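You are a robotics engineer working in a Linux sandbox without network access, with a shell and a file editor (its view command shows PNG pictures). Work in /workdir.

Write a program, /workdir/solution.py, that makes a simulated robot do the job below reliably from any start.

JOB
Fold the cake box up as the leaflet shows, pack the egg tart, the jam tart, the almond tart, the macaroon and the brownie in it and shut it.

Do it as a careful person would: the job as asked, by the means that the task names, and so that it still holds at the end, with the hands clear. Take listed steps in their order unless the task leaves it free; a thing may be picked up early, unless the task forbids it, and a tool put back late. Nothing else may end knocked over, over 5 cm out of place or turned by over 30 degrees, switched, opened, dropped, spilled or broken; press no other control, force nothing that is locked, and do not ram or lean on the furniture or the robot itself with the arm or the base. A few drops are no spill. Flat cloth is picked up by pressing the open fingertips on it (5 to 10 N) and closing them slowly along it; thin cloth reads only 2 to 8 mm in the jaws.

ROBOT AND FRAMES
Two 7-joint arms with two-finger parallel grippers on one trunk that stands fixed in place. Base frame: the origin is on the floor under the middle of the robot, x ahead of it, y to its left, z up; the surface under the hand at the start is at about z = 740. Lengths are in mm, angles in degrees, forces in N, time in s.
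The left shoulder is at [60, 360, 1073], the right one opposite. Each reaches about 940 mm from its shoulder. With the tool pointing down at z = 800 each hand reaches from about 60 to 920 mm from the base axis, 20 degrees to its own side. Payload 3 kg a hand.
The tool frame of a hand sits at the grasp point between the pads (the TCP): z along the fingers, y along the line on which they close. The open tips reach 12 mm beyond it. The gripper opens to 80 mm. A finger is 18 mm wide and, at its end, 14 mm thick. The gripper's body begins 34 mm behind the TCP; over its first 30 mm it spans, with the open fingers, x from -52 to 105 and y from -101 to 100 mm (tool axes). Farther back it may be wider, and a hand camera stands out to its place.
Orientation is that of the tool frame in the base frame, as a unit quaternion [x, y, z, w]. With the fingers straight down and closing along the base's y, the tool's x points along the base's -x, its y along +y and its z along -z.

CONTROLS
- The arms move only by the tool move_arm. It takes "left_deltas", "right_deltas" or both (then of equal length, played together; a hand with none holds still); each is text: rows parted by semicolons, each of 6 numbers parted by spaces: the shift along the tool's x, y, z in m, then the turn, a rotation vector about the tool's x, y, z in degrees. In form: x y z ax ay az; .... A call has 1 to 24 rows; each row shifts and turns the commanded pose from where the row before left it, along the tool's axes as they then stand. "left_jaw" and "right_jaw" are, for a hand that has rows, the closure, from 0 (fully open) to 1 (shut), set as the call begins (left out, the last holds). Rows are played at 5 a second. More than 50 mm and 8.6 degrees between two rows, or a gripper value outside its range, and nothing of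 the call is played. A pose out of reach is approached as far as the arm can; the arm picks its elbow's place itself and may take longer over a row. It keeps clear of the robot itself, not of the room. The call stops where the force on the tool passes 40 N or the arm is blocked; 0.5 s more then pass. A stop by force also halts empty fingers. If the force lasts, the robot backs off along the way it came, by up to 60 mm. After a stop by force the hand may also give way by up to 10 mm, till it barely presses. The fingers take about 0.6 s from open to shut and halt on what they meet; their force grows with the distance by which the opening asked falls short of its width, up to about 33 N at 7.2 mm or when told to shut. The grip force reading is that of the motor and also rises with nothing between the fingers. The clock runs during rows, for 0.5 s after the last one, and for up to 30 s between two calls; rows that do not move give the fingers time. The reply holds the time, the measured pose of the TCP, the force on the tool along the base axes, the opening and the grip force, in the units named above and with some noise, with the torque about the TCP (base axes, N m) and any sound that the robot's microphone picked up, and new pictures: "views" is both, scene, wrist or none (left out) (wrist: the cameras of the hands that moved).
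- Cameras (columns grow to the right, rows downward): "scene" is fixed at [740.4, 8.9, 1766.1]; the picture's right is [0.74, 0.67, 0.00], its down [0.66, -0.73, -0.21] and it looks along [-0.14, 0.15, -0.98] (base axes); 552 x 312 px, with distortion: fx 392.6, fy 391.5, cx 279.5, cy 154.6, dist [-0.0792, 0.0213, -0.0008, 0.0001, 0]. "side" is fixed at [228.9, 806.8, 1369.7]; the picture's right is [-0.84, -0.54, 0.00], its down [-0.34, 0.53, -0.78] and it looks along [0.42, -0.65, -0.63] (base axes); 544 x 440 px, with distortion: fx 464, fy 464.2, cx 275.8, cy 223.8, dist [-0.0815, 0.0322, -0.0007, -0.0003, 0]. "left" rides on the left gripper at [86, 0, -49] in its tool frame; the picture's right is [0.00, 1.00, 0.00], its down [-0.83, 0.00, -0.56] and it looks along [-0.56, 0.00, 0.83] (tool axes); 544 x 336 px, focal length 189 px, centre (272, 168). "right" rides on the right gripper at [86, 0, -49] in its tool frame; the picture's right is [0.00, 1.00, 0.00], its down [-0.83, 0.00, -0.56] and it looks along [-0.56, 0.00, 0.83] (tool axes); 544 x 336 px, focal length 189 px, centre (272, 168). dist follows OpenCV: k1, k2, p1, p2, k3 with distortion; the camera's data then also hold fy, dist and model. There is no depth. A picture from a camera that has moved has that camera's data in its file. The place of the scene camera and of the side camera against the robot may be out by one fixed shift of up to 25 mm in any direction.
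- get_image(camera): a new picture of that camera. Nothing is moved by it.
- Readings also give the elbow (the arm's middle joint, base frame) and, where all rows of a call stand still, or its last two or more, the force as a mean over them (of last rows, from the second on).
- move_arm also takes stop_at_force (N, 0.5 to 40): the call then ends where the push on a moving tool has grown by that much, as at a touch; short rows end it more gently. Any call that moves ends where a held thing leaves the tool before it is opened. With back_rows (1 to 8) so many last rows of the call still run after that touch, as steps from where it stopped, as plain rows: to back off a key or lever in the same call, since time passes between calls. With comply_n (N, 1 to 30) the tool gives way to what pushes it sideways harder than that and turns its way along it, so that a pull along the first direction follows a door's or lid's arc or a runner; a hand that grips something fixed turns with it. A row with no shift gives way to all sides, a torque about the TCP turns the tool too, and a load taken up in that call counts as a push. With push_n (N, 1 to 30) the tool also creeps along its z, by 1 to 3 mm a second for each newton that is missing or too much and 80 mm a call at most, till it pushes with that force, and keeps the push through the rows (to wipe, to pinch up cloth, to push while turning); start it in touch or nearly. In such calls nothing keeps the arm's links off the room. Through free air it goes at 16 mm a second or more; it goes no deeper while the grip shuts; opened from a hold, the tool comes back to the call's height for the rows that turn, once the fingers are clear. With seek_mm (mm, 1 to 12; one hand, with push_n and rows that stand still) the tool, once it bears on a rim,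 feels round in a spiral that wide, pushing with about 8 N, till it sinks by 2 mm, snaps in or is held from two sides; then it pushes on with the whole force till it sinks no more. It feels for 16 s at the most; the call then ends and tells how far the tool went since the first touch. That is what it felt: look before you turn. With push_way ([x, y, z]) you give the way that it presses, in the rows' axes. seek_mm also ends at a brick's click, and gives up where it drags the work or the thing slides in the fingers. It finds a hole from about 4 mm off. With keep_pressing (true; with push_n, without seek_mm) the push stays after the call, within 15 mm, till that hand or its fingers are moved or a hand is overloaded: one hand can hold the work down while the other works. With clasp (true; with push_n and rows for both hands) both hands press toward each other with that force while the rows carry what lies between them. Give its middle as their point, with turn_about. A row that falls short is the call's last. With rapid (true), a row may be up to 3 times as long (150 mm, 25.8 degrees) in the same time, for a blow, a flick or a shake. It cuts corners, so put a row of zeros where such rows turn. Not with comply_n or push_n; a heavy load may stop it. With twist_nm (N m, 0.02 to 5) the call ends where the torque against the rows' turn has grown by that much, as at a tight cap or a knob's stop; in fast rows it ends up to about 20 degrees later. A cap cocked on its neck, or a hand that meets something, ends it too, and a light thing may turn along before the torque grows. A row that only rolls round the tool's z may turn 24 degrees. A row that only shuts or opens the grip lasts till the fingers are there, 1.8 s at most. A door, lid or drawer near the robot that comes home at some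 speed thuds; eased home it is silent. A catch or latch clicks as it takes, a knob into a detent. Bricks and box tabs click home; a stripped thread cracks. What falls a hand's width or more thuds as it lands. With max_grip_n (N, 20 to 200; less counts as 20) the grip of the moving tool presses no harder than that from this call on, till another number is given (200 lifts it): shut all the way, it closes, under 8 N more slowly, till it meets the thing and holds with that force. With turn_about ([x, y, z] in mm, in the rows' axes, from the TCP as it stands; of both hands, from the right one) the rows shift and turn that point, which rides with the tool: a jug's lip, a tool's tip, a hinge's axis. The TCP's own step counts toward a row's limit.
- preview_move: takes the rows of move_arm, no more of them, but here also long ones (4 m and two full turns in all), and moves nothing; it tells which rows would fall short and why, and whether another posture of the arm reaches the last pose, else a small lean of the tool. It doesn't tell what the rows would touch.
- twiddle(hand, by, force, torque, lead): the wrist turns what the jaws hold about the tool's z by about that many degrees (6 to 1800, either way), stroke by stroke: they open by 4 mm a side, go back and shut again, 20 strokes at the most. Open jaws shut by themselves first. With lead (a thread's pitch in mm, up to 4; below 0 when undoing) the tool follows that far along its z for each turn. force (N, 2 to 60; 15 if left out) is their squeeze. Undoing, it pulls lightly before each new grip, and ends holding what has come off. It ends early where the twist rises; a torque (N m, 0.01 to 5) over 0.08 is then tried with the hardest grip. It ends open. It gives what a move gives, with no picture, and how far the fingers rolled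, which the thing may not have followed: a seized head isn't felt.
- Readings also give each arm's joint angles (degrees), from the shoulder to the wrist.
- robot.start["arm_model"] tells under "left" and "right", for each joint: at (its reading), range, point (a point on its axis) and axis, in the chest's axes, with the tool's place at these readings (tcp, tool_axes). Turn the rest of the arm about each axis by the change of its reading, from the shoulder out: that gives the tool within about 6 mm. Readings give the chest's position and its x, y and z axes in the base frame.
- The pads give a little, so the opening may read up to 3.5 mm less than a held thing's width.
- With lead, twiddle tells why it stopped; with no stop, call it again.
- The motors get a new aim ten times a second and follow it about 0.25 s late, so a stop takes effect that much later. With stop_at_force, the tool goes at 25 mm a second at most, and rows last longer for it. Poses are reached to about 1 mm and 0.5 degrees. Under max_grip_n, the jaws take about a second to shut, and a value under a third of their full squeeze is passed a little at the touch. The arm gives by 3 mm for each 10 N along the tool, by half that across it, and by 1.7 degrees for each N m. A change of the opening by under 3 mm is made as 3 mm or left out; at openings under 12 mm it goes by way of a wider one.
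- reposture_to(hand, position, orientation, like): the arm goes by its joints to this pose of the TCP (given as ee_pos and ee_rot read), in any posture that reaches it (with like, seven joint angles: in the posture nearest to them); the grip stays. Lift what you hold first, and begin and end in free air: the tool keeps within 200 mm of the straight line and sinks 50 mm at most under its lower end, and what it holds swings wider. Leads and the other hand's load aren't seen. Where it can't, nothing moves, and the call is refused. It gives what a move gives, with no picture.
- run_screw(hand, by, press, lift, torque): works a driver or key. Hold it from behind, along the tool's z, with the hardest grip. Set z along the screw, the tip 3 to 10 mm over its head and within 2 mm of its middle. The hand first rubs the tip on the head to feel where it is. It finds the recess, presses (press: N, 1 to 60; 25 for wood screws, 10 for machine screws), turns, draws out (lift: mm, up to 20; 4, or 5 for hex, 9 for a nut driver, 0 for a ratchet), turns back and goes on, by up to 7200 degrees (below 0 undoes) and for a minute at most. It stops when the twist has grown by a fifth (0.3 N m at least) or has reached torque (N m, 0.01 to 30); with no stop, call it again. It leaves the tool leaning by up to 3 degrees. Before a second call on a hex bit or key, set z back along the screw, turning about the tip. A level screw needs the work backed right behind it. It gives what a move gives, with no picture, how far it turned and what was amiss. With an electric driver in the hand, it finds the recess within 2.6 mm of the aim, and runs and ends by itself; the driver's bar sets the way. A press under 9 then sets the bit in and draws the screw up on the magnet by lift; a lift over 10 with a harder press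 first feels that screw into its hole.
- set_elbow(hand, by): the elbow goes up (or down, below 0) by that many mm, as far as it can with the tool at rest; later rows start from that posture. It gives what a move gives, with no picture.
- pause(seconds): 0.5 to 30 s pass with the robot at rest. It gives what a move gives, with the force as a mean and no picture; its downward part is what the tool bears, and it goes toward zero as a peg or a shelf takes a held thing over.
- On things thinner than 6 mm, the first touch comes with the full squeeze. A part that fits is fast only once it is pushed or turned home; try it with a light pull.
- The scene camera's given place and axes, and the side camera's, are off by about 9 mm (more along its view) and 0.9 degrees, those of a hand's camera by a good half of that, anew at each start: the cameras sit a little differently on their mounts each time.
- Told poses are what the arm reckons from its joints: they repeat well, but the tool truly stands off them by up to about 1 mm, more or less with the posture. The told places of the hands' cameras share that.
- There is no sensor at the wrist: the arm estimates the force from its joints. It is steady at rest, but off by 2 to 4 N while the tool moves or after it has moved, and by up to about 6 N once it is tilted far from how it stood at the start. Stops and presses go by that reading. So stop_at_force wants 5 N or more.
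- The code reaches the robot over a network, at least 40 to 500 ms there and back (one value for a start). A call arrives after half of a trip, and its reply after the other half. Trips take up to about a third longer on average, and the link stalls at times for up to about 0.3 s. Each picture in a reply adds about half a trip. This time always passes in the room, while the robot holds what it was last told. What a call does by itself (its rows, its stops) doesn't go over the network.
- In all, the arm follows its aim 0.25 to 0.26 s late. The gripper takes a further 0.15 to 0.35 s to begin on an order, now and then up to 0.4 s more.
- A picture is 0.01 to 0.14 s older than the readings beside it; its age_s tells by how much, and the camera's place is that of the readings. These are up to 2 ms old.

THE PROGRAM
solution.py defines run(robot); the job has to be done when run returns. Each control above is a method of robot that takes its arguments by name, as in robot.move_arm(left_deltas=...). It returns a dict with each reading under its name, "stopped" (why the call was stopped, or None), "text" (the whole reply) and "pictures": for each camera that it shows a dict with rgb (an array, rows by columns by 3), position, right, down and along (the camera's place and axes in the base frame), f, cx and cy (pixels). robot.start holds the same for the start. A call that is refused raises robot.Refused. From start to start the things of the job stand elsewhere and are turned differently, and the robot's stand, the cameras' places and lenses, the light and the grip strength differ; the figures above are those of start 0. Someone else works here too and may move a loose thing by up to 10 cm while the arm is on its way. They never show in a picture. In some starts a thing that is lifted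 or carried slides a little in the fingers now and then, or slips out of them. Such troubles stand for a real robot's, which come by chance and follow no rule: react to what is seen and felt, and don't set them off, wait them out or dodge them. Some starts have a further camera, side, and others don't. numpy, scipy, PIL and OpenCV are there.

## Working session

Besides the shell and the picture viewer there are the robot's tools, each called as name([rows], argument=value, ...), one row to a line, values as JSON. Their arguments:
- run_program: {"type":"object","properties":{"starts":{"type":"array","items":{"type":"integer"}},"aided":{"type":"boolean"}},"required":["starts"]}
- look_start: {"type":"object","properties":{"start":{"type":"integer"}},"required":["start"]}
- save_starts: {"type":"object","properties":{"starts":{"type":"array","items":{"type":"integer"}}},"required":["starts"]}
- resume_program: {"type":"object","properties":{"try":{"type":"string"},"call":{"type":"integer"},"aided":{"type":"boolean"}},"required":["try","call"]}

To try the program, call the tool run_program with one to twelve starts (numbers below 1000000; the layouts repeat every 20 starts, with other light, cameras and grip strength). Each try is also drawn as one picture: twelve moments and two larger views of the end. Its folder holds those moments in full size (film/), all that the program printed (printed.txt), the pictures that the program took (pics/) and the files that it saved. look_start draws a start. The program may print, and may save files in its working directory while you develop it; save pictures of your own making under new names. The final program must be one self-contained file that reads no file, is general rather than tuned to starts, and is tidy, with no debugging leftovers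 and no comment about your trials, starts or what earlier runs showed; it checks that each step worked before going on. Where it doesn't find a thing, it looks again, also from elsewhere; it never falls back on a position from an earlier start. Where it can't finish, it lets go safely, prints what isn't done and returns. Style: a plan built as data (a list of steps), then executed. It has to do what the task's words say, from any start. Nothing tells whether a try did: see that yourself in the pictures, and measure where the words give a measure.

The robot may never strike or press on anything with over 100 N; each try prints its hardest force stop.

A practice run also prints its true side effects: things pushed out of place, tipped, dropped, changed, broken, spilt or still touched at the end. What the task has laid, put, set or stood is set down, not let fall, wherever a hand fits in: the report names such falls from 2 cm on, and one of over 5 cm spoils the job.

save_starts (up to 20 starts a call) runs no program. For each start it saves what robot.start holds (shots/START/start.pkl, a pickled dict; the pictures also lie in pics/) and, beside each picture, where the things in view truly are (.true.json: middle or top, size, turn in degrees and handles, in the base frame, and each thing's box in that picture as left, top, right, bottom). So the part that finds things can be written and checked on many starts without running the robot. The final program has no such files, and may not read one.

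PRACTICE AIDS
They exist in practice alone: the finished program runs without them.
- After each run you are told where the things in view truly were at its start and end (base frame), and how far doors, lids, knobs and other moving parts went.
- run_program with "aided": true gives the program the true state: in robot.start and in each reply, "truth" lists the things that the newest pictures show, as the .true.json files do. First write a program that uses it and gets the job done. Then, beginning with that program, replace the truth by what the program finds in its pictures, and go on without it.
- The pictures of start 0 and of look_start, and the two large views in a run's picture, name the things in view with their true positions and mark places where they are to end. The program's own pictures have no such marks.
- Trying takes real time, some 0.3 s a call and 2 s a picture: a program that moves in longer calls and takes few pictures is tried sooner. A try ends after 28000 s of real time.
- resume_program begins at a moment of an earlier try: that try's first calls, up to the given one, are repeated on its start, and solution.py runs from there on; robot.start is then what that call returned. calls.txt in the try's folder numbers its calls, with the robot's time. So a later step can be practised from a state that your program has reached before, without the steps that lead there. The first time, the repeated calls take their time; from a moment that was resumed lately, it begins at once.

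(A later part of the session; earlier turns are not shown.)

```bash
cd /workdir; ls dev runs | head -100
```

```text
dev:
base0.py
e1.py
e10.py
e11.py
e12.py
e13.py
e14.py
e15.py
e16.py
e17.py
e18.py
e19.py
e2.py
e20.py
e3.py
e4.py
e5.py
e6.py
e7.py
e8.py
e9.py
hhook_ok.py
lib.py

runs:
002_start0
003_start10
004_start10
005_start10
006_start10
007_start10
008_start10
009_start10
010_start10
011_start10
012_start10
013_start10
014_start10
015_start10
016_start10
017_start10
018_start10
019_start10
020_start10
021_start10
022_start10
023_start10
024_start10
025_start10
026_start10
027_start10
028_start10
029_start10
030_start10
031_start10
032_start10
```

```bash
cd /workdir; cat dev/base0.py; cat dev/lib.py
```

```text
import numpy as np, cv2, json, pickle
from scipy.spatial.transform import Rotation as Rot, Slerp
np.set_printoptions(precision=1,suppress=True,linewidth=200)
def unit(v): v=np.array(v,float); return v/np.linalg.norm(v)
def axes(z,x):
    z=unit(z); x=np.array(x,float); x=unit(x-z*(x@z)); return np.stack([x,np.cross(z,x),z],1)
class Bot:
    def __init__(s,robot):
        s.r=robot; s.last=robot.start; s.cmd={}; s.sync('left'); s.sync('right')
    def meas(s,h): return np.array(s.last[h+'_ee_pos'],float), Rot.from_quat(s.last[h+'_ee_rot']).as_matrix()
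    def sync(s,h): s.cmd[h]=s.meas(h)
    def split(s,h,R):
        z=R[:,2]; ax=np.cross([0,0,-1.],z); n=np.linalg.norm(ax); sw=ax/n*np.arctan2(n,-z[2]) if n>1e-9 else np.zeros(3)
        x=Rot.from_rotvec(-sw).apply(R[:,0]); mid=np.radians(-45 if h=='left' else 45)
        return np.r_[sw,(np.arctan2(-x[1],-x[0])-mid+np.pi)%(2*np.pi)-np.pi+mid]
    def line(s,h,b,n):
        a=s.cmd[h]; u,v=s.split(h,a[1]),s.split(h,b[1]); out=[]
        for k in range(1,n+1):
            w=u+(v-u)*k/n
            out.append((a[0]+(b[0]-a[0])*k/n,(Rot.from_rotvec(w[:3])*Rot.from_rotvec([0,0,w[3]])).as_matrix()@np.diag([-1.,1,-1])))
        return out
    def nrows(s,h,b,step,turn):
        a=s.cmd[h]
        return max(1,int(np.ceil(max(np.linalg.norm(b[0]-a[0])/step,np.degrees(np.linalg.norm(s.split(h,a[1])-s.split(h,b[1])))/turn)-1e-6)))
    def rows(s,h,poses):
        a=s.cmd[h]; out=[]
        for b in poses:
            d=a[1].T@(b[0]-a[0])/1000; w=Rot.from_matrix(a[1].T@b[1]).as_rotvec(degrees=True)
            out.append(' '.join(f'{v:.6f}' for v in [*d,*w])); a=b
        return '; '.join(out)
    def play(s,paths,jaw={},**kw):
        n=len(next(iter(paths.values())))
        for i in range(0,n,24):
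            args=dict(kw)
            if i+24<n: args.pop('views',None)
            for h,p in paths.items():
                args[h+'_deltas']=s.rows(h,p[i:i+24])
                if h in jaw: args[h+'_jaw']=jaw[h]
            s.last=s.r.move_arm(**args)
            for h,p in paths.items(): s.cmd[h]=p[i:i+24][-1]
            for l in s.last['text'].split('\n'):
                if not l.startswith(('clock','left_','right_','chest','left joints allow','right joints allow','stops so far','stopped in')): print('NOTE',l[:300],s.last['left_joint angles'],s.last['right_joint angles'])
            if 'out of reach' in s.last['text']:
                for h in paths: s.sync(h)
                break
            if s.last['stopped']:
                print('STOP',s.last['stopped'][:90])
                for h in paths: s.sync(h)
                break
        return s.last
    def go(s,step=40,turn=7,jaw={},left=None,right=None,**kw):
        tg={h:(np.array(t[0],float),t[1]) for h,t in (('left',left),('right',right)) if t is not None}
        n=max(s.nrows(h,t,step,turn) for h,t in tg.items())
        return s.play({h:s.line(h,t,n) for h,t in tg.items()},jaw,**kw)
SH={'left side':'LS','right side':'RS','left front ear':'LF','right front ear':'RF','left back ear':'LB','right back ear':'RB','front wall':'FW','wall top':'WT','inner wall':'IW','back wall':'BW','lid':'LID','left lid wing':'LW','right lid wing':'RW','lid flap':'FL'}
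class Dev(Bot):
    def __init__(s,robot):
        super().__init__(robot); s.show=('left',); s.T={}; s.take(robot.start); s.take(robot.get_image(camera='side')); s.frame()
    def take(s,r):
        seen={t['name']:t for t in r.get('truth',[])}; s.T.update(seen); return seen
    def frame(s):
        t=s.T['cake box']; s.c=np.array([*t['centre'][:2],740.]); s.yaw=t['yaw']; s.B=Rot.from_euler('z',s.yaw,degrees=True).as_matrix()
    def P(s,p,z=(0,0,-1),x=(-1,0,0)): return (s.c+s.B@np.array(p,float), s.B@axes(z,x))
    def st(s,tag,cams=('side',)):
        seen={}
        for c in cams: seen.update(s.take(s.r.get_image(camera=c)))
        b=seen.get('cake box',{})
        print(tag,'|',b.get('centre'),b.get('yaw'),b.get('tilt'),' '.join(f"{SH[n[9:]]}={t['now']:.0f}" for n,t in seen.items() if n[9:] in SH and (abs(t['now'])>0.5)),'|',s.f())
    def f(s):
        o=''
        for h in s.show:
            p,R=s.meas(h); o+=f" e{s.B.T@(p-s.cmd[h][0])}{s.B.T@Rot.from_matrix(R@s.cmd[h][1].T).as_rotvec(degrees=True)}"; o+=f" {h[0]}{s.B.T@(p-s.c)} F{s.B.T@np.array(s.last[h+'_contact_force'])}"
        return o
def tilt(az,t):
    """tool z and x for a hand leaning toward azimuth az (deg) by t, camera on the upper side"""
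    a,t=np.radians(az),np.radians(t); h=np.array([np.cos(a),np.sin(a),0])
    return dict(z=-h*np.sin(t)-np.array([0,0,1])*np.cos(t), x=-h*np.cos(t)+np.array([0,0,1])*np.sin(t))
Z=np.array([0,0,1.]); X=np.array([1.,0,0]); Y=np.array([0,1.,0])
def rot(ax,deg): return Rot.from_rotvec(np.radians(deg)*unit(ax)).as_matrix()
def about(pose,pt,ax,deg):
    R=rot(ax,deg); return (pt+R@(pose[0]-pt),R@pose[1])
def jw(w): return float(np.clip(1-w/80,0,1))
def wof(th,lam,d=32,L=48):
    l=np.radians(lam); e=14 if lam>0 else 0; r=np.radians(th-lam); D=d+e
    hc=17.8 if th-lam<90 else 0
    a=L*np.cos(r)-8
    if th-lam>25: a=min((hc+D*np.sin(l))/np.tan(r)+1.5/np.sin(r),a if th-lam<45 else 99)
    return a+D*np.cos(l)-e
STEPS=((0,-20),(15,-12),(30,-2),(45,6),(58,12),(70,16),(80,20),(90,23),(100,26),(110,28),(120,28),(132,28),(144,28),(156,28),(170,28))
class Lib(Dev):
    def W(s,pose): return (s.c+s.B@pose[0],s.B@pose[1])
    def mv(s,left=None,right=None,lw=None,rw=None,**kw):
        jaw={h:jw(w) for h,w in (('left',lw),('right',rw)) if w is not None}
        return s.go(left=None if left is None else s.W(left),right=None if right is None else s.W(right),jaw=jaw,**kw)
    def path(s,h,poses,w=None,step=30,turn=7,**kw):
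        keep=s.cmd[h]; out=[]
        for p in poses:
            p=s.W(p); out+=s.line(h,p,s.nrows(h,p,step,turn)); s.cmd[h]=p
        s.cmd[h]=keep
        return s.play({h:out},{} if w is None else {h:jw(w)},**kw)
    def loc(s,h): p,R=s.cmd[h]; return (s.B.T@(p-s.c),s.B.T@R)
    def stt(s,t,c=('side',)): s.st(t+''.join(f" w{s.last[h+'_opening']:.0f}g{s.last[h+'_grasp_force']:.0f}" for h in s.show),c)
def H(hg,u,cam,d,lam,w,z):
    l=np.radians(lam); a=np.sin(l)*u+np.cos(l)*Z; n=np.cos(l)*u-np.sin(l)*Z; e=14 if lam>0 else 0
    return (hg+(d+e)*u+z*Z-(w/2+e)*n+12.2*a,axes(-a,cam))
def HK(c,u,cam,lam,w):
    """outer pad's top corner at c"""
    l=np.radians(lam); a=np.sin(l)*u+np.cos(l)*Z; n=np.cos(l)*u-np.sin(l)*Z
    return (c+w/2*n-5.6*a,axes(-a,cam))
def lean(p,az,t): d=tilt(az,t); return (np.array(p,float),axes(d['z'],d['x']))
def up(pose,dz): return (pose[0]+np.array([0,0,dz]),pose[1])
def back(pose,d): return (pose[0]-pose[1][:,2]*d,pose[1])
SHO={'left':np.array([60,360,740.]),'right':np.array([60,-360,740.])}
def pressed(b,h,pose,ez):
    r=b.B.T@(b.c-SHO[h])+pose[0]; r=unit(r*(1,1,0))
    return (pose[0]-ez*(Z+0.25*r),pose[1])
def hpose(b,h,hg,u,cam,d,th,lam,L,ez):
    w=wof(th,lam,d,L); l=np.radians(lam); arm=(w/2+(14 if lam>0 else 0))*np.cos(l)-12.2*np.sin(l)
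    return pressed(b,h,H(hg,u,cam,d,lam+0.0017*1.9*ez*arm,w,3),ez),w
def hangle(b,h,hg,u):
    p,R=b.meas(h); p=b.B.T@(p-b.c); R=b.B.T@R; n=R[:,1]*np.sign(R[:,1]@u); q=p+12.2*R[:,2]-n*b.last[h+'_opening']/2-hg
    x,z=q@u,q[2]-1.5
    return 180-np.degrees(np.arctan2(z,x)-np.arcsin(1.5/np.hypot(x,z)))
def hfold(b,h,hg,u,cam,top,first=0,L=48,d=39,log=()):
    for th,lam in STEPS[first:]:
        th=min(th,top); P,w=hpose(b,h,hg,u,cam,d,th,lam,L,10)
        one(b,h,P,w,step=2.5,turn=2.5)
        if th in log or th==top: b.stt(f'{th} est{hangle(b,h,hg,u):.0f}')
        if th==top: break
    one(b,h,hpose(b,h,hg,u,cam,d,top,28,L,3)[0],step=3)
    for th,lam in ((120,28),(100,26),(75,20)):
        one(b,h,*hpose(b,h,hg,u,cam,d,th,lam,L,3),step=3,turn=3)
    one(b,h,up(b.loc(h),12),step=4); one(b,h,up(b.loc(h),70),step=20); b.stt('up')
def leanc(p,sy,t):
    """lean toward sy*Y, camera on the lower (outer) side"""
    t=np.radians(t); return (np.array(p,float),axes((0,-sy*np.sin(t),-np.cos(t)),(0,sy,0)))
def tipat(pose): return (pose[0]-12.2*pose[1][:,2],pose[1])
HAND={1:'left',-1:'right'}
def one(b,h,pose,w=None,**kw): return b.mv(**{h:pose,h[0]+'w':w},**kw)
def park(b,h):
    sy=1 if h=='left' else -1
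    p=b.loc(h); one(b,h,up(p,max(0,110-p[0][2])),step=30); one(b,h,leanc((0,sy*210,170),sy,15))
def pinch(b,sx,sy,y=None,t=20,dx=0):
    h=HAND[sy]; P=leanc((sx*(86.5+dx),y if y is not None else (70 if sy>0 else -58),41),sy,t)
    one(b,h,back(P,70),44); one(b,h,back(P,30),step=20); one(b,h,P,step=10); one(b,h,P,0); b.path(h,[P]*3)
    return P
def unpinch(b,h):
    P=b.loc(h); one(b,h,P,40); one(b,h,back(P,70),step=20)
def ear(b,sx,sy,top=166,log=()):
    h=HAND[sy]; hg=np.array([sx*86.5,sy*88.2,0])
    def at(ph,gap=0):
        a=np.radians(ph); e=np.array([-sx*np.sin(a),sy*np.cos(a),0]); n=np.array([-sx*np.cos(a),-sy*np.sin(a),0])
        sup=16*abs(n[0])+9*abs(n[1])
        return tipat(leanc(hg+36*e-(1.5+sup+gap)*n+30*Z,sy,10+15*np.clip(ph/150,0,1)))
    one(b,h,up(at(-40,8),70),0); one(b,h,at(-40,8),step=15)
    for a0,a1 in ((-40,45),(45,90),(90,top)):
        b.path(h,[at(a) for a in np.linspace(a0,a1,9)[1:]])
        if log: b.stt(f'ear{a1}',log)
    b.path(h,[at(a) for a in np.linspace(top,100,6)[1:]]+[up(at(100),d) for d in(10,25,50,75)])
def holdpose(y=54,z=3,t=16):
    t=np.radians(t); R=axes((0,-np.sin(t),-np.cos(t)),-X); R=rot(Y,8)@R
    return tipat((np.array([-4,y+14,z],float)-14*np.array([0,np.cos(t),-np.sin(t)]),R))
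def ramp(T,r,ph,t,x):
    a=np.radians(ph); e=np.array([0,-np.cos(a),np.sin(a)]); n=np.array([0,np.sin(a),np.cos(a)]); P=lean((0,0,0),-90,t)
    return tipat((np.array([x,T[0],T[1]])+r*e-(1.5+9*abs(n@P[1][:,0]))*n,P[1]))

def mark(b,t): print('==',t,'clock',b.last['clock'])
def hook_edge(b,hg,u,cam,L,top,d=39):
    h='left'; e=hg-L*u
    A=HK(e-9*u-5.5*Z,u,cam,-20,80); E=HK(e+(L+d-81-0)*u-5.5*Z,u,cam,-20,80)
    one(b,h,up(A,70),80); one(b,h,up(A,15),step=20); one(b,h,A,step=8); one(b,h,E,step=6)
    one(b,h,pressed(b,h,H(hg,u,cam,d,-18.5,80,3),10),step=2.5)
    hfold(b,h,hg,u,cam,top,0,L,d)
def hook_tilt(b,hg,L,top,edge,holder,d=39):
    piv=np.array([edge,0,0]); T=lambda pose,t:about(pose,piv,-Y,t); pt=lambda p,t:T((np.array(p,float),np.eye(3)),t)[0]
    R=hg[0]+L-edge; t9=np.degrees(28/R); y=hg[1]; xe=hg[0]+L
    one(b,'right',T(holder,np.degrees(46/R)),step=3,turn=3)
    E=HK(pt((xe-6,y,0),t9),-X,Y,-28,80); A=(E[0]+(25,0,0),E[1])
    one(b,'left',up(A,90),80); one(b,'left',A,step=15); one(b,'left',E,step=6)
    one(b,'right',T(holder,t9-1),step=3,turn=3); b.stt('rest'); unpinch(b,'right'); park(b,'right')
    one(b,'left',HK(np.array((xe-8.5,y,23.)),-X,Y,-10,80),step=3,turn=3)
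    w=wof(30,-3,d,L)+5
    one(b,'left',H(hg,-X,Y,d,-3,w,6),w,step=2,turn=2)
    w=wof(35,3,d,L); one(b,'left',pressed(b,'left',H(hg,-X,Y,d,4,w,3),8),w,step=2,turn=2); b.stt('4')
    hfold(b,'left',hg,-X,Y,top,3,L,d)
def sides(b,EDGE):
    a=np.radians(b.yaw); dx=EDGE+14+86.5*np.cos(a)-b.c[0]; D=b.B.T@np.array([dx/.92,55/.92,0]); G=lambda p:(np.array(p,float),axes(-Z,Y))
    one(b,'left',G((0,65,70)),0); one(b,'left',G((0,65,18))); one(b,'left',G((0,65,10)),step=2); one(b,'left',G(D+(0,65,10)),step=8); one(b,'left',G(D+(0,65,70))); b.stt('drag'); b.frame()
    hook_edge(b,np.array([-86.5,0,0]),X,Y,48,156); b.frame(); park(b,'left'); mark(b,'LS')
    P=pinch(b,-1,-1,y=-20); b.c[0]=EDGE+46.5; b.B=np.eye(3); one(b,'right',up(P,1),step=8,turn=2); b.stt('moved')
    hook_tilt(b,np.array([86.5,55,0]),48,156,-46.5,P); b.frame(); mark(b,'RS')
def ears(b,EDGE):
    P=pinch(b,-1,1,dx=4); b.c[0]=EDGE+115; b.B=np.eye(3); one(b,'left',up(P,1),step=8,turn=2); unpinch(b,'left'); b.stt('moved'); b.frame()
    overbend(b,'left',np.array([-86.5,0,0]),X,Y,156,48); b.frame()
    overbend(b,'left',np.array([86.5,0,0]),-X,Y,156,48); b.frame(); mark(b,'over'); b.show=()
    P=pinch(b,-1,1); one(b,'left',up(P,-3),step=2)
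    ear(b,-1,-1); unpinch(b,'left'); b.stt('LF'); b.frame()
    P=pinch(b,1,1); one(b,'left',up(P,-3),step=2)
    ear(b,1,-1); unpinch(b,'left'); b.stt('RF'); b.frame(); park(b,'left')
    P=pinch(b,1,-1); one(b,'right',up(P,-3),step=2)
    ear(b,1,1); unpinch(b,'right'); b.stt('RB'); b.frame()
    P=pinch(b,-1,-1); one(b,'right',up(P,-3),step=2)
    ear(b,-1,1); unpinch(b,'right'); park(b,'right'); park(b,'left'); b.stt('LB'); b.frame(); mark(b,'ears')
def front12(b):
    P=pinch(b,-1,1,y=35); one(b,'left',up(P,38),step=8)
    xf=-62
    R0=tipat(lean((xf,-185,9),-90,50))
    one(b,'right',up(back(R0,50),110),0); one(b,'right',back(R0,50),step=25); one(b,'right',R0,step=8)
    one(b,'left',up(P,0),step=5); one(b,'left',up(P,-6),step=2)
    b.path('right',[ramp((-91.6,1.5),80,a,50,xf) for a in np.linspace(12,88,20)]); b.stt('fw88'); mark(b,'fw88')
    T=(-89,50)
    for a0,a1 in((90,130),(130,165),(165,185),(185,205),(205,225)):
        r=b.path('right',[ramp(T,36,a,50-15*(a-90)/130,xf+(a-90)*.2) for a in np.linspace(a0,a1,8)]); b.stt(f'iw{a1}',('side','right'))
        if r['stopped'] or r['right_contact_force'][2]>15: break
    b.path('right',[ramp(T,40,a,45,-40) for a in np.linspace(a1-15,100,8)]); p=b.loc('right'); one(b,'right',(p[0]+(0,-70,30),p[1]),step=10); b.stt('rest',('side','right')); mark(b,'front12')
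def wov(th,lam,D,L):
    l=np.radians(lam); r=np.radians(th-lam); hc=17.8 if th-lam<90 else 0
    a=(hc+D*np.sin(l))/np.tan(r)+1.5/np.sin(r)
    if th-lam<90: a=min(a,L*np.cos(r)+1.5)
    return a+D*np.cos(l)-14
def overbend(b,h,hg,u,cam,top,L,d=50):
    def at(th,lam,ez,w=None):
        w=w or wov(th,lam,d+14,L); l=np.radians(lam); arm=(w/2+14)*np.cos(l)-12.2*np.sin(l)
        return pressed(b,h,H(hg,u,cam,d,lam+0.0032*max(ez,0)*arm,w,3),ez),w
    P,w=at(0,15,0,80); A=(P[0]-6*u,P[1])
    one(b,h,up(A,75),80); one(b,h,up(A,8),step=20); one(b,h,at(0,15,10,80)[0],step=3)
    for th,lam in((75,15),(88,15),(100,15),(112,17),(124,19),(136,21),(147,22),(top,22-max(0,top-156)*.35)):
        one(b,h,*at(th,lam,10),step=6,turn=3)
    b.stt(f'over est{hangle(b,h,hg,u):.0f}')
    one(b,h,at(top,22,4)[0],step=3)
    for th,lam in((135,21),(112,17),(82,15)): one(b,h,*at(th,lam,4),step=12,turn=4)
    b.path(h,[up(b.loc(h),z) for z in(4,8,14,30,55,80)]); b.stt('up')
def holdlid(b,y=215):
    P=tipat(leanc((0,y,3),1,12)); one(b,'left',up(P,90),0); one(b,'left',up(P,12),step=25); one(b,'left',pressed(b,'left',P,6),step=4)
def tuck(b,x=0):
    h='right'; R=axes(-Z,X); G=lambda yin,z,w:tipat((np.array([x,yin-w/2,z]),R))
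    def iw(fw,ph,r=38):
        f,a=np.radians(fw),np.radians(ph); m=(f+a)/2+0.3
        T=np.array([-91.6-48*np.cos(f)-6.8*np.cos(m),1.5+48*np.sin(f)+6.8*np.sin(m)]); e=np.array([-np.cos(a),np.sin(a)]); n=np.array([np.sin(a),np.cos(a)])
        q=T+r*e-1.5*n; return q[0]-14*np.clip((180-ph)/40,0,1),q[1]
    w=54; y,z=iw(52,120)
    one(b,h,G(y-8,z+60,w),w); one(b,h,G(y-8,z+6,w),step=15)
    b.path(h,[G(*iw(f,p),w) for f,p in((52,122),(60,131),(68,141),(76,151),(83,161),(87,170),(88,180),(88,190))],step=4); b.stt('level',('side','right'))
    for dl in(22,35,47,58,68,78,88):
        a=np.radians(dl); y=-84.8+38*np.cos(a)+1.5*np.sin(a); z=49.5-38*np.sin(a)+1.5*np.cos(a); w=y+93.5
        r=one(b,h,G(y,z,w),w,step=3); b.stt(f'd{dl}')
        if r['stopped']: return
    one(b,h,G(y,z,w),0); b.path(h,[b.loc(h)]*3); b.stt('squeezed')
    one(b,h,b.loc(h),36); b.stt('open'); one(b,h,up(b.loc(h),90),step=15); b.stt('up',('side','right'))
```

```bash
cd /workdir; cat dev/e19.py; cat dev/e20.py; cat runs/032_start10/printed.txt | cut -c1-260 | head -90; tail -3 runs/032_start10/calls.txt | cut -c1-200
```

```text
def run(robot):
    b=Lib(robot); E=490
    sides(b,E); b.show=(); ears(b,E); b.show=('right',); front12(b)
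def run(robot):
    b=Lib(robot); E=490
    ears(b,E); b.show=('right',); front12(b)
    unpinch(b,'left'); holdlid(b); b.stt('held'); b.frame(); mark(b,'pre-tuck'); tuck(b); one(b,'left',up(b.loc('left'),100)); park(b,'right'); b.stt('end',('side','scene'))
moved w40g0 | [601.0, 109.0, 742.0] 0.0 0 LB=-6 LS=80 LF=-6 RB=-1 |  e[-0.2  0.4 -0.8][0.  0.1 0.1] l[-90.7  94.3 107. ] F[ 0.4 -1.  -0.9]
over est152 w27g11 | [607.0, 108.0, 741.0] 0.0 0 LS=145 LB=-23 LF=-23 RS=76 RB=-1 |  e[-0.1 -1.5  8.7][-0.3 -0.6  0.1] l[-44.3  -0.4  23. ] F[-8.   2.8 23. ]
up w64g0 | [615.0, 108.0, 741.0] 0.0 0 LS=84 LB=-9 LF=-9 RS=76 RB=-1 |  e[-0.4  0.2  0. ][-0.1  0.2  0.3] l[-64.9   0.7 103.1] F[ 0.2  0.3 -1.2]
over est150 w25g4 | [607.0, 107.0, 741.0] 1.0 0 RS=141 RB=-13 RF=-13 LS=84 LF=-9 |  e[ 3.2 -0.7 10.6][-0.4 -0.8  0.2] l[42.8  0.3 24.9] F[ 1.9 -1.9 18.1]
up w64g0 | [603.0, 107.0, 742.0] 0.0 0 RS=82 LF=-9 LS=84 |  e[-0.1  0.9  0.1][-0.2  0.1  0.2] l[ 62.5   1.3 103.2] F[-0.6 -1.4 -0.8]
== over clock 181.4
LF | [603.0, 107.0, 742.0] 0.0 0 LB=-9 LF=84 LS=84 | 
RF | [603.0, 107.0, 742.0] 0.0 0 RF=83 RS=83 LF=84 | 
RB | [604.0, 108.0, 742.0] 0.0 0 RF=83 RB=82 RS=83 LF=84 LB=-9 | 
LB | [605.0, 108.0, 742.0] 0.0 0 RF=82 LF=84 LB=85 RB=82 | 
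== ears clock 296.4
fw88 w0g34 | [605.0, 108.0, 741.0] 0.0 0 LS=90 LB=85 IW=6 LF=89 WT=7 FW=83 RF=88 RB=81 |  e[-0.3 -0.2 -0.1][-0.3  0.2 -0.2] r[ -62.3 -111.5   88.9] F[ 0.4 -2.2  1.3]
== fw88 clock 327.1
iw130 w0g34 | [606.0, 109.0, 741.0] 1.0 0 LS=90 IW=13 LF=98 LB=85 WT=28 FW=91 RF=94 RB=81 |  e[-0.6 -0.7  0.2][-0.2  0.1  0.1] r[-54.6 -76.9  87.8] F[-0.2 -2.5  2.1]
iw165 w0g34 | [607.0, 110.0, 741.0] 1.0 0 LS=90 LF=106 IW=13 WT=60 LB=85 FW=91 RF=99 RB=81 |  e[-1.4 -0.2  1.2][-0.1  0.5  0.2] r[-48.4 -63.9  75. ] F[-2.6 -1.3  4.8]
iw185 w0g34 | [607.0, 110.0, 741.0] 1.0 0 LS=90 LF=94 IW=12 WT=82 LB=85 FW=91 RF=99 RS=88 |  e[-1.3  0.5  0.9][-0.2  0.6 -0.1] r[-44.3 -59.6  65. ] F[-2.3 -1.7  6. ]
iw205 w0g34 | [607.0, 110.0, 741.0] 1.0 0 LS=90 LF=90 IW=15 WT=97 FW=90 LB=85 RF=95 RS=92 |  e[0.  0.9 1.5][ 0.   0.4 -0.1] r[-39.  -58.8  54.6] F[1.1 2.1 6.1]
iw225 w0g34 | [606.0, 109.0, 741.0] 1.0 0 LS=90 LF=90 IW=36 WT=98 FW=90 LB=85 RF=92 RS=92 |  e[-0.5  2.2  1.3][ 0.1  0.2 -0.3] r[-35.5 -60.9  43.2] F[0.4 4.2 1.8]
rest w0g34 | [606.0, 108.0, 741.0] 0.0 0 LS=90 LB=85 IW=16 WT=56 LF=87 FW=52 RB=81 RF=83 |  e[ 0.5  0.4 -0.1][-0.   0.3 -0.1] r[ -39.5 -166.8  129.1] F[-0.4  0.3  2.6]
== front12 clock 349.2
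held w0g34 | [606.0, 108.0, 742.0] 0.0 0 IW=16 WT=56 LF=84 FW=52 |  e[ 0.   0.4 -0.1][-0.   0.3 -0.1] r[ -40.  -166.8  129.1] F[-0.1  0.3  1.9]
== pre-tuck clock 360.4
level w53g0 | [606.0, 108.0, 741.0] 0.0 0 WT=66 IW=30 FW=91 RF=107 LF=102 |  e[ 0.3 -0.   2.8][ 0.1  0.1 -0.3] r[  0.3 -76.4  62.1] F[ 0.3 -0.4  6.1]
d22 w44g0 | [606.0, 108.0, 741.0] 0.0 0 IW=27 WT=86 FW=91 RF=94 LF=94 |  e[0.2 0.2 0.1][-0.3  0.3 -0.3] r[  0.2 -71.1  49. ] F[-0.3  0.8  1.1]
d35 w40g0 | [606.0, 108.0, 741.0] 0.0 0 IW=28 WT=96 FW=90 RF=93 LF=92 |  e[-0.2  0.9 -0. ][-0.1  0.3 -0.3] r[ -0.2 -72.3  41.1] F[-0.5  0.9  3.1]
d47 w35g0 | [606.0, 108.0, 741.0] 0.0 0 IW=36 WT=98 FW=91 RF=92 LF=92 |  e[0.1 0.7 1.3][ 0.1  0.2 -0.2] r[  0.1 -74.9  36.2] F[1.  2.3 4.2]
d58 w29g2 | [606.0, 108.0, 741.0] 0.0 0 IW=48 FW=90 WT=98 RF=90 LF=91 |  e[0.3 0.6 2. ][ 0.   0.3 -0.1] r[  0.3 -77.8  32.3] F[0.5 0.4 7.1]
d68 w22g7 | [606.0, 109.0, 741.0] 0.0 0 IW=58 FW=90 WT=98 LF=90 RF=90 |  e[0.7 0.7 3.6][ 0.1  0.2 -0.1] r[  0.7 -80.6  30.6] F[ 1.2  1.4 10.4]
d78 w21g21 | [606.0, 109.0, 741.0] 0.0 0 IW=73 FW=89 WT=89 LF=90 RF=90 |  e[-0.6  2.3  2. ][1.  0.2 0.1] r[ -0.6 -82.2  26.8] F[-1.4  4.2  6.3]
d88 w17g27 | [606.0, 109.0, 742.0] 0.0 0 IW=107 FW=90 LID=1 WT=74 LF=90 RF=90 BW=-1 |  e[-0.6  3.6  3.3][1.3 0.1 0.1] r[ -0.6 -84.1  27.1] F[-1.6  6.6  7.5]
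NOTE heard: click, click [-39.8, 42.8, 36.8, 124.3, -31.2, 24.6, -71.3] [6.8, 52.8, 31.5, 95.5, -37.5, 43.1, -123.6]
squeezed w9g38 | [606.0, 109.0, 742.0] 0.0 0 FW=90 IW=99 WT=82 LF=90 RF=90 |  e[-0.2 -0.1 -0.4][-0.1  0.3  0.1] r[ -0.2 -87.8  23.4] F[ 2.7  1.6 -1.4]
open w36g0 | [606.0, 109.0, 742.0] 0.0 0 FW=90 IW=98 WT=81 RF=90 LF=90 |  e[ 0.4  0.2 -0.7][-0.1  0.3  0.1] r[  0.4 -87.5  23.1] F[ 2.   1.7 -1.2]
up w36g0 | [606.0, 109.0, 742.0] 0.0 0 WT=81 IW=98 FW=90 LF=90 RF=90 |  e[ 0.1 -0.1 -1. ][-0.1  0.3  0.1] r[  0.1 -87.8 112.8] F[1.3 2.4 1. ]
end w36g0 | [606.0, 109.0, 742.0] 0.0 0 LB=85 RB=81 WT=81 FW=90 |  e[ 0.9  0.9 -0.4][-0.3  0.5 -0.3] r[   0.9 -209.1  169.6] F[0.3 2.9 1. ]
259 408.7 s move_arm
260 409.0 s get_image
261 409.4 s get_image
```

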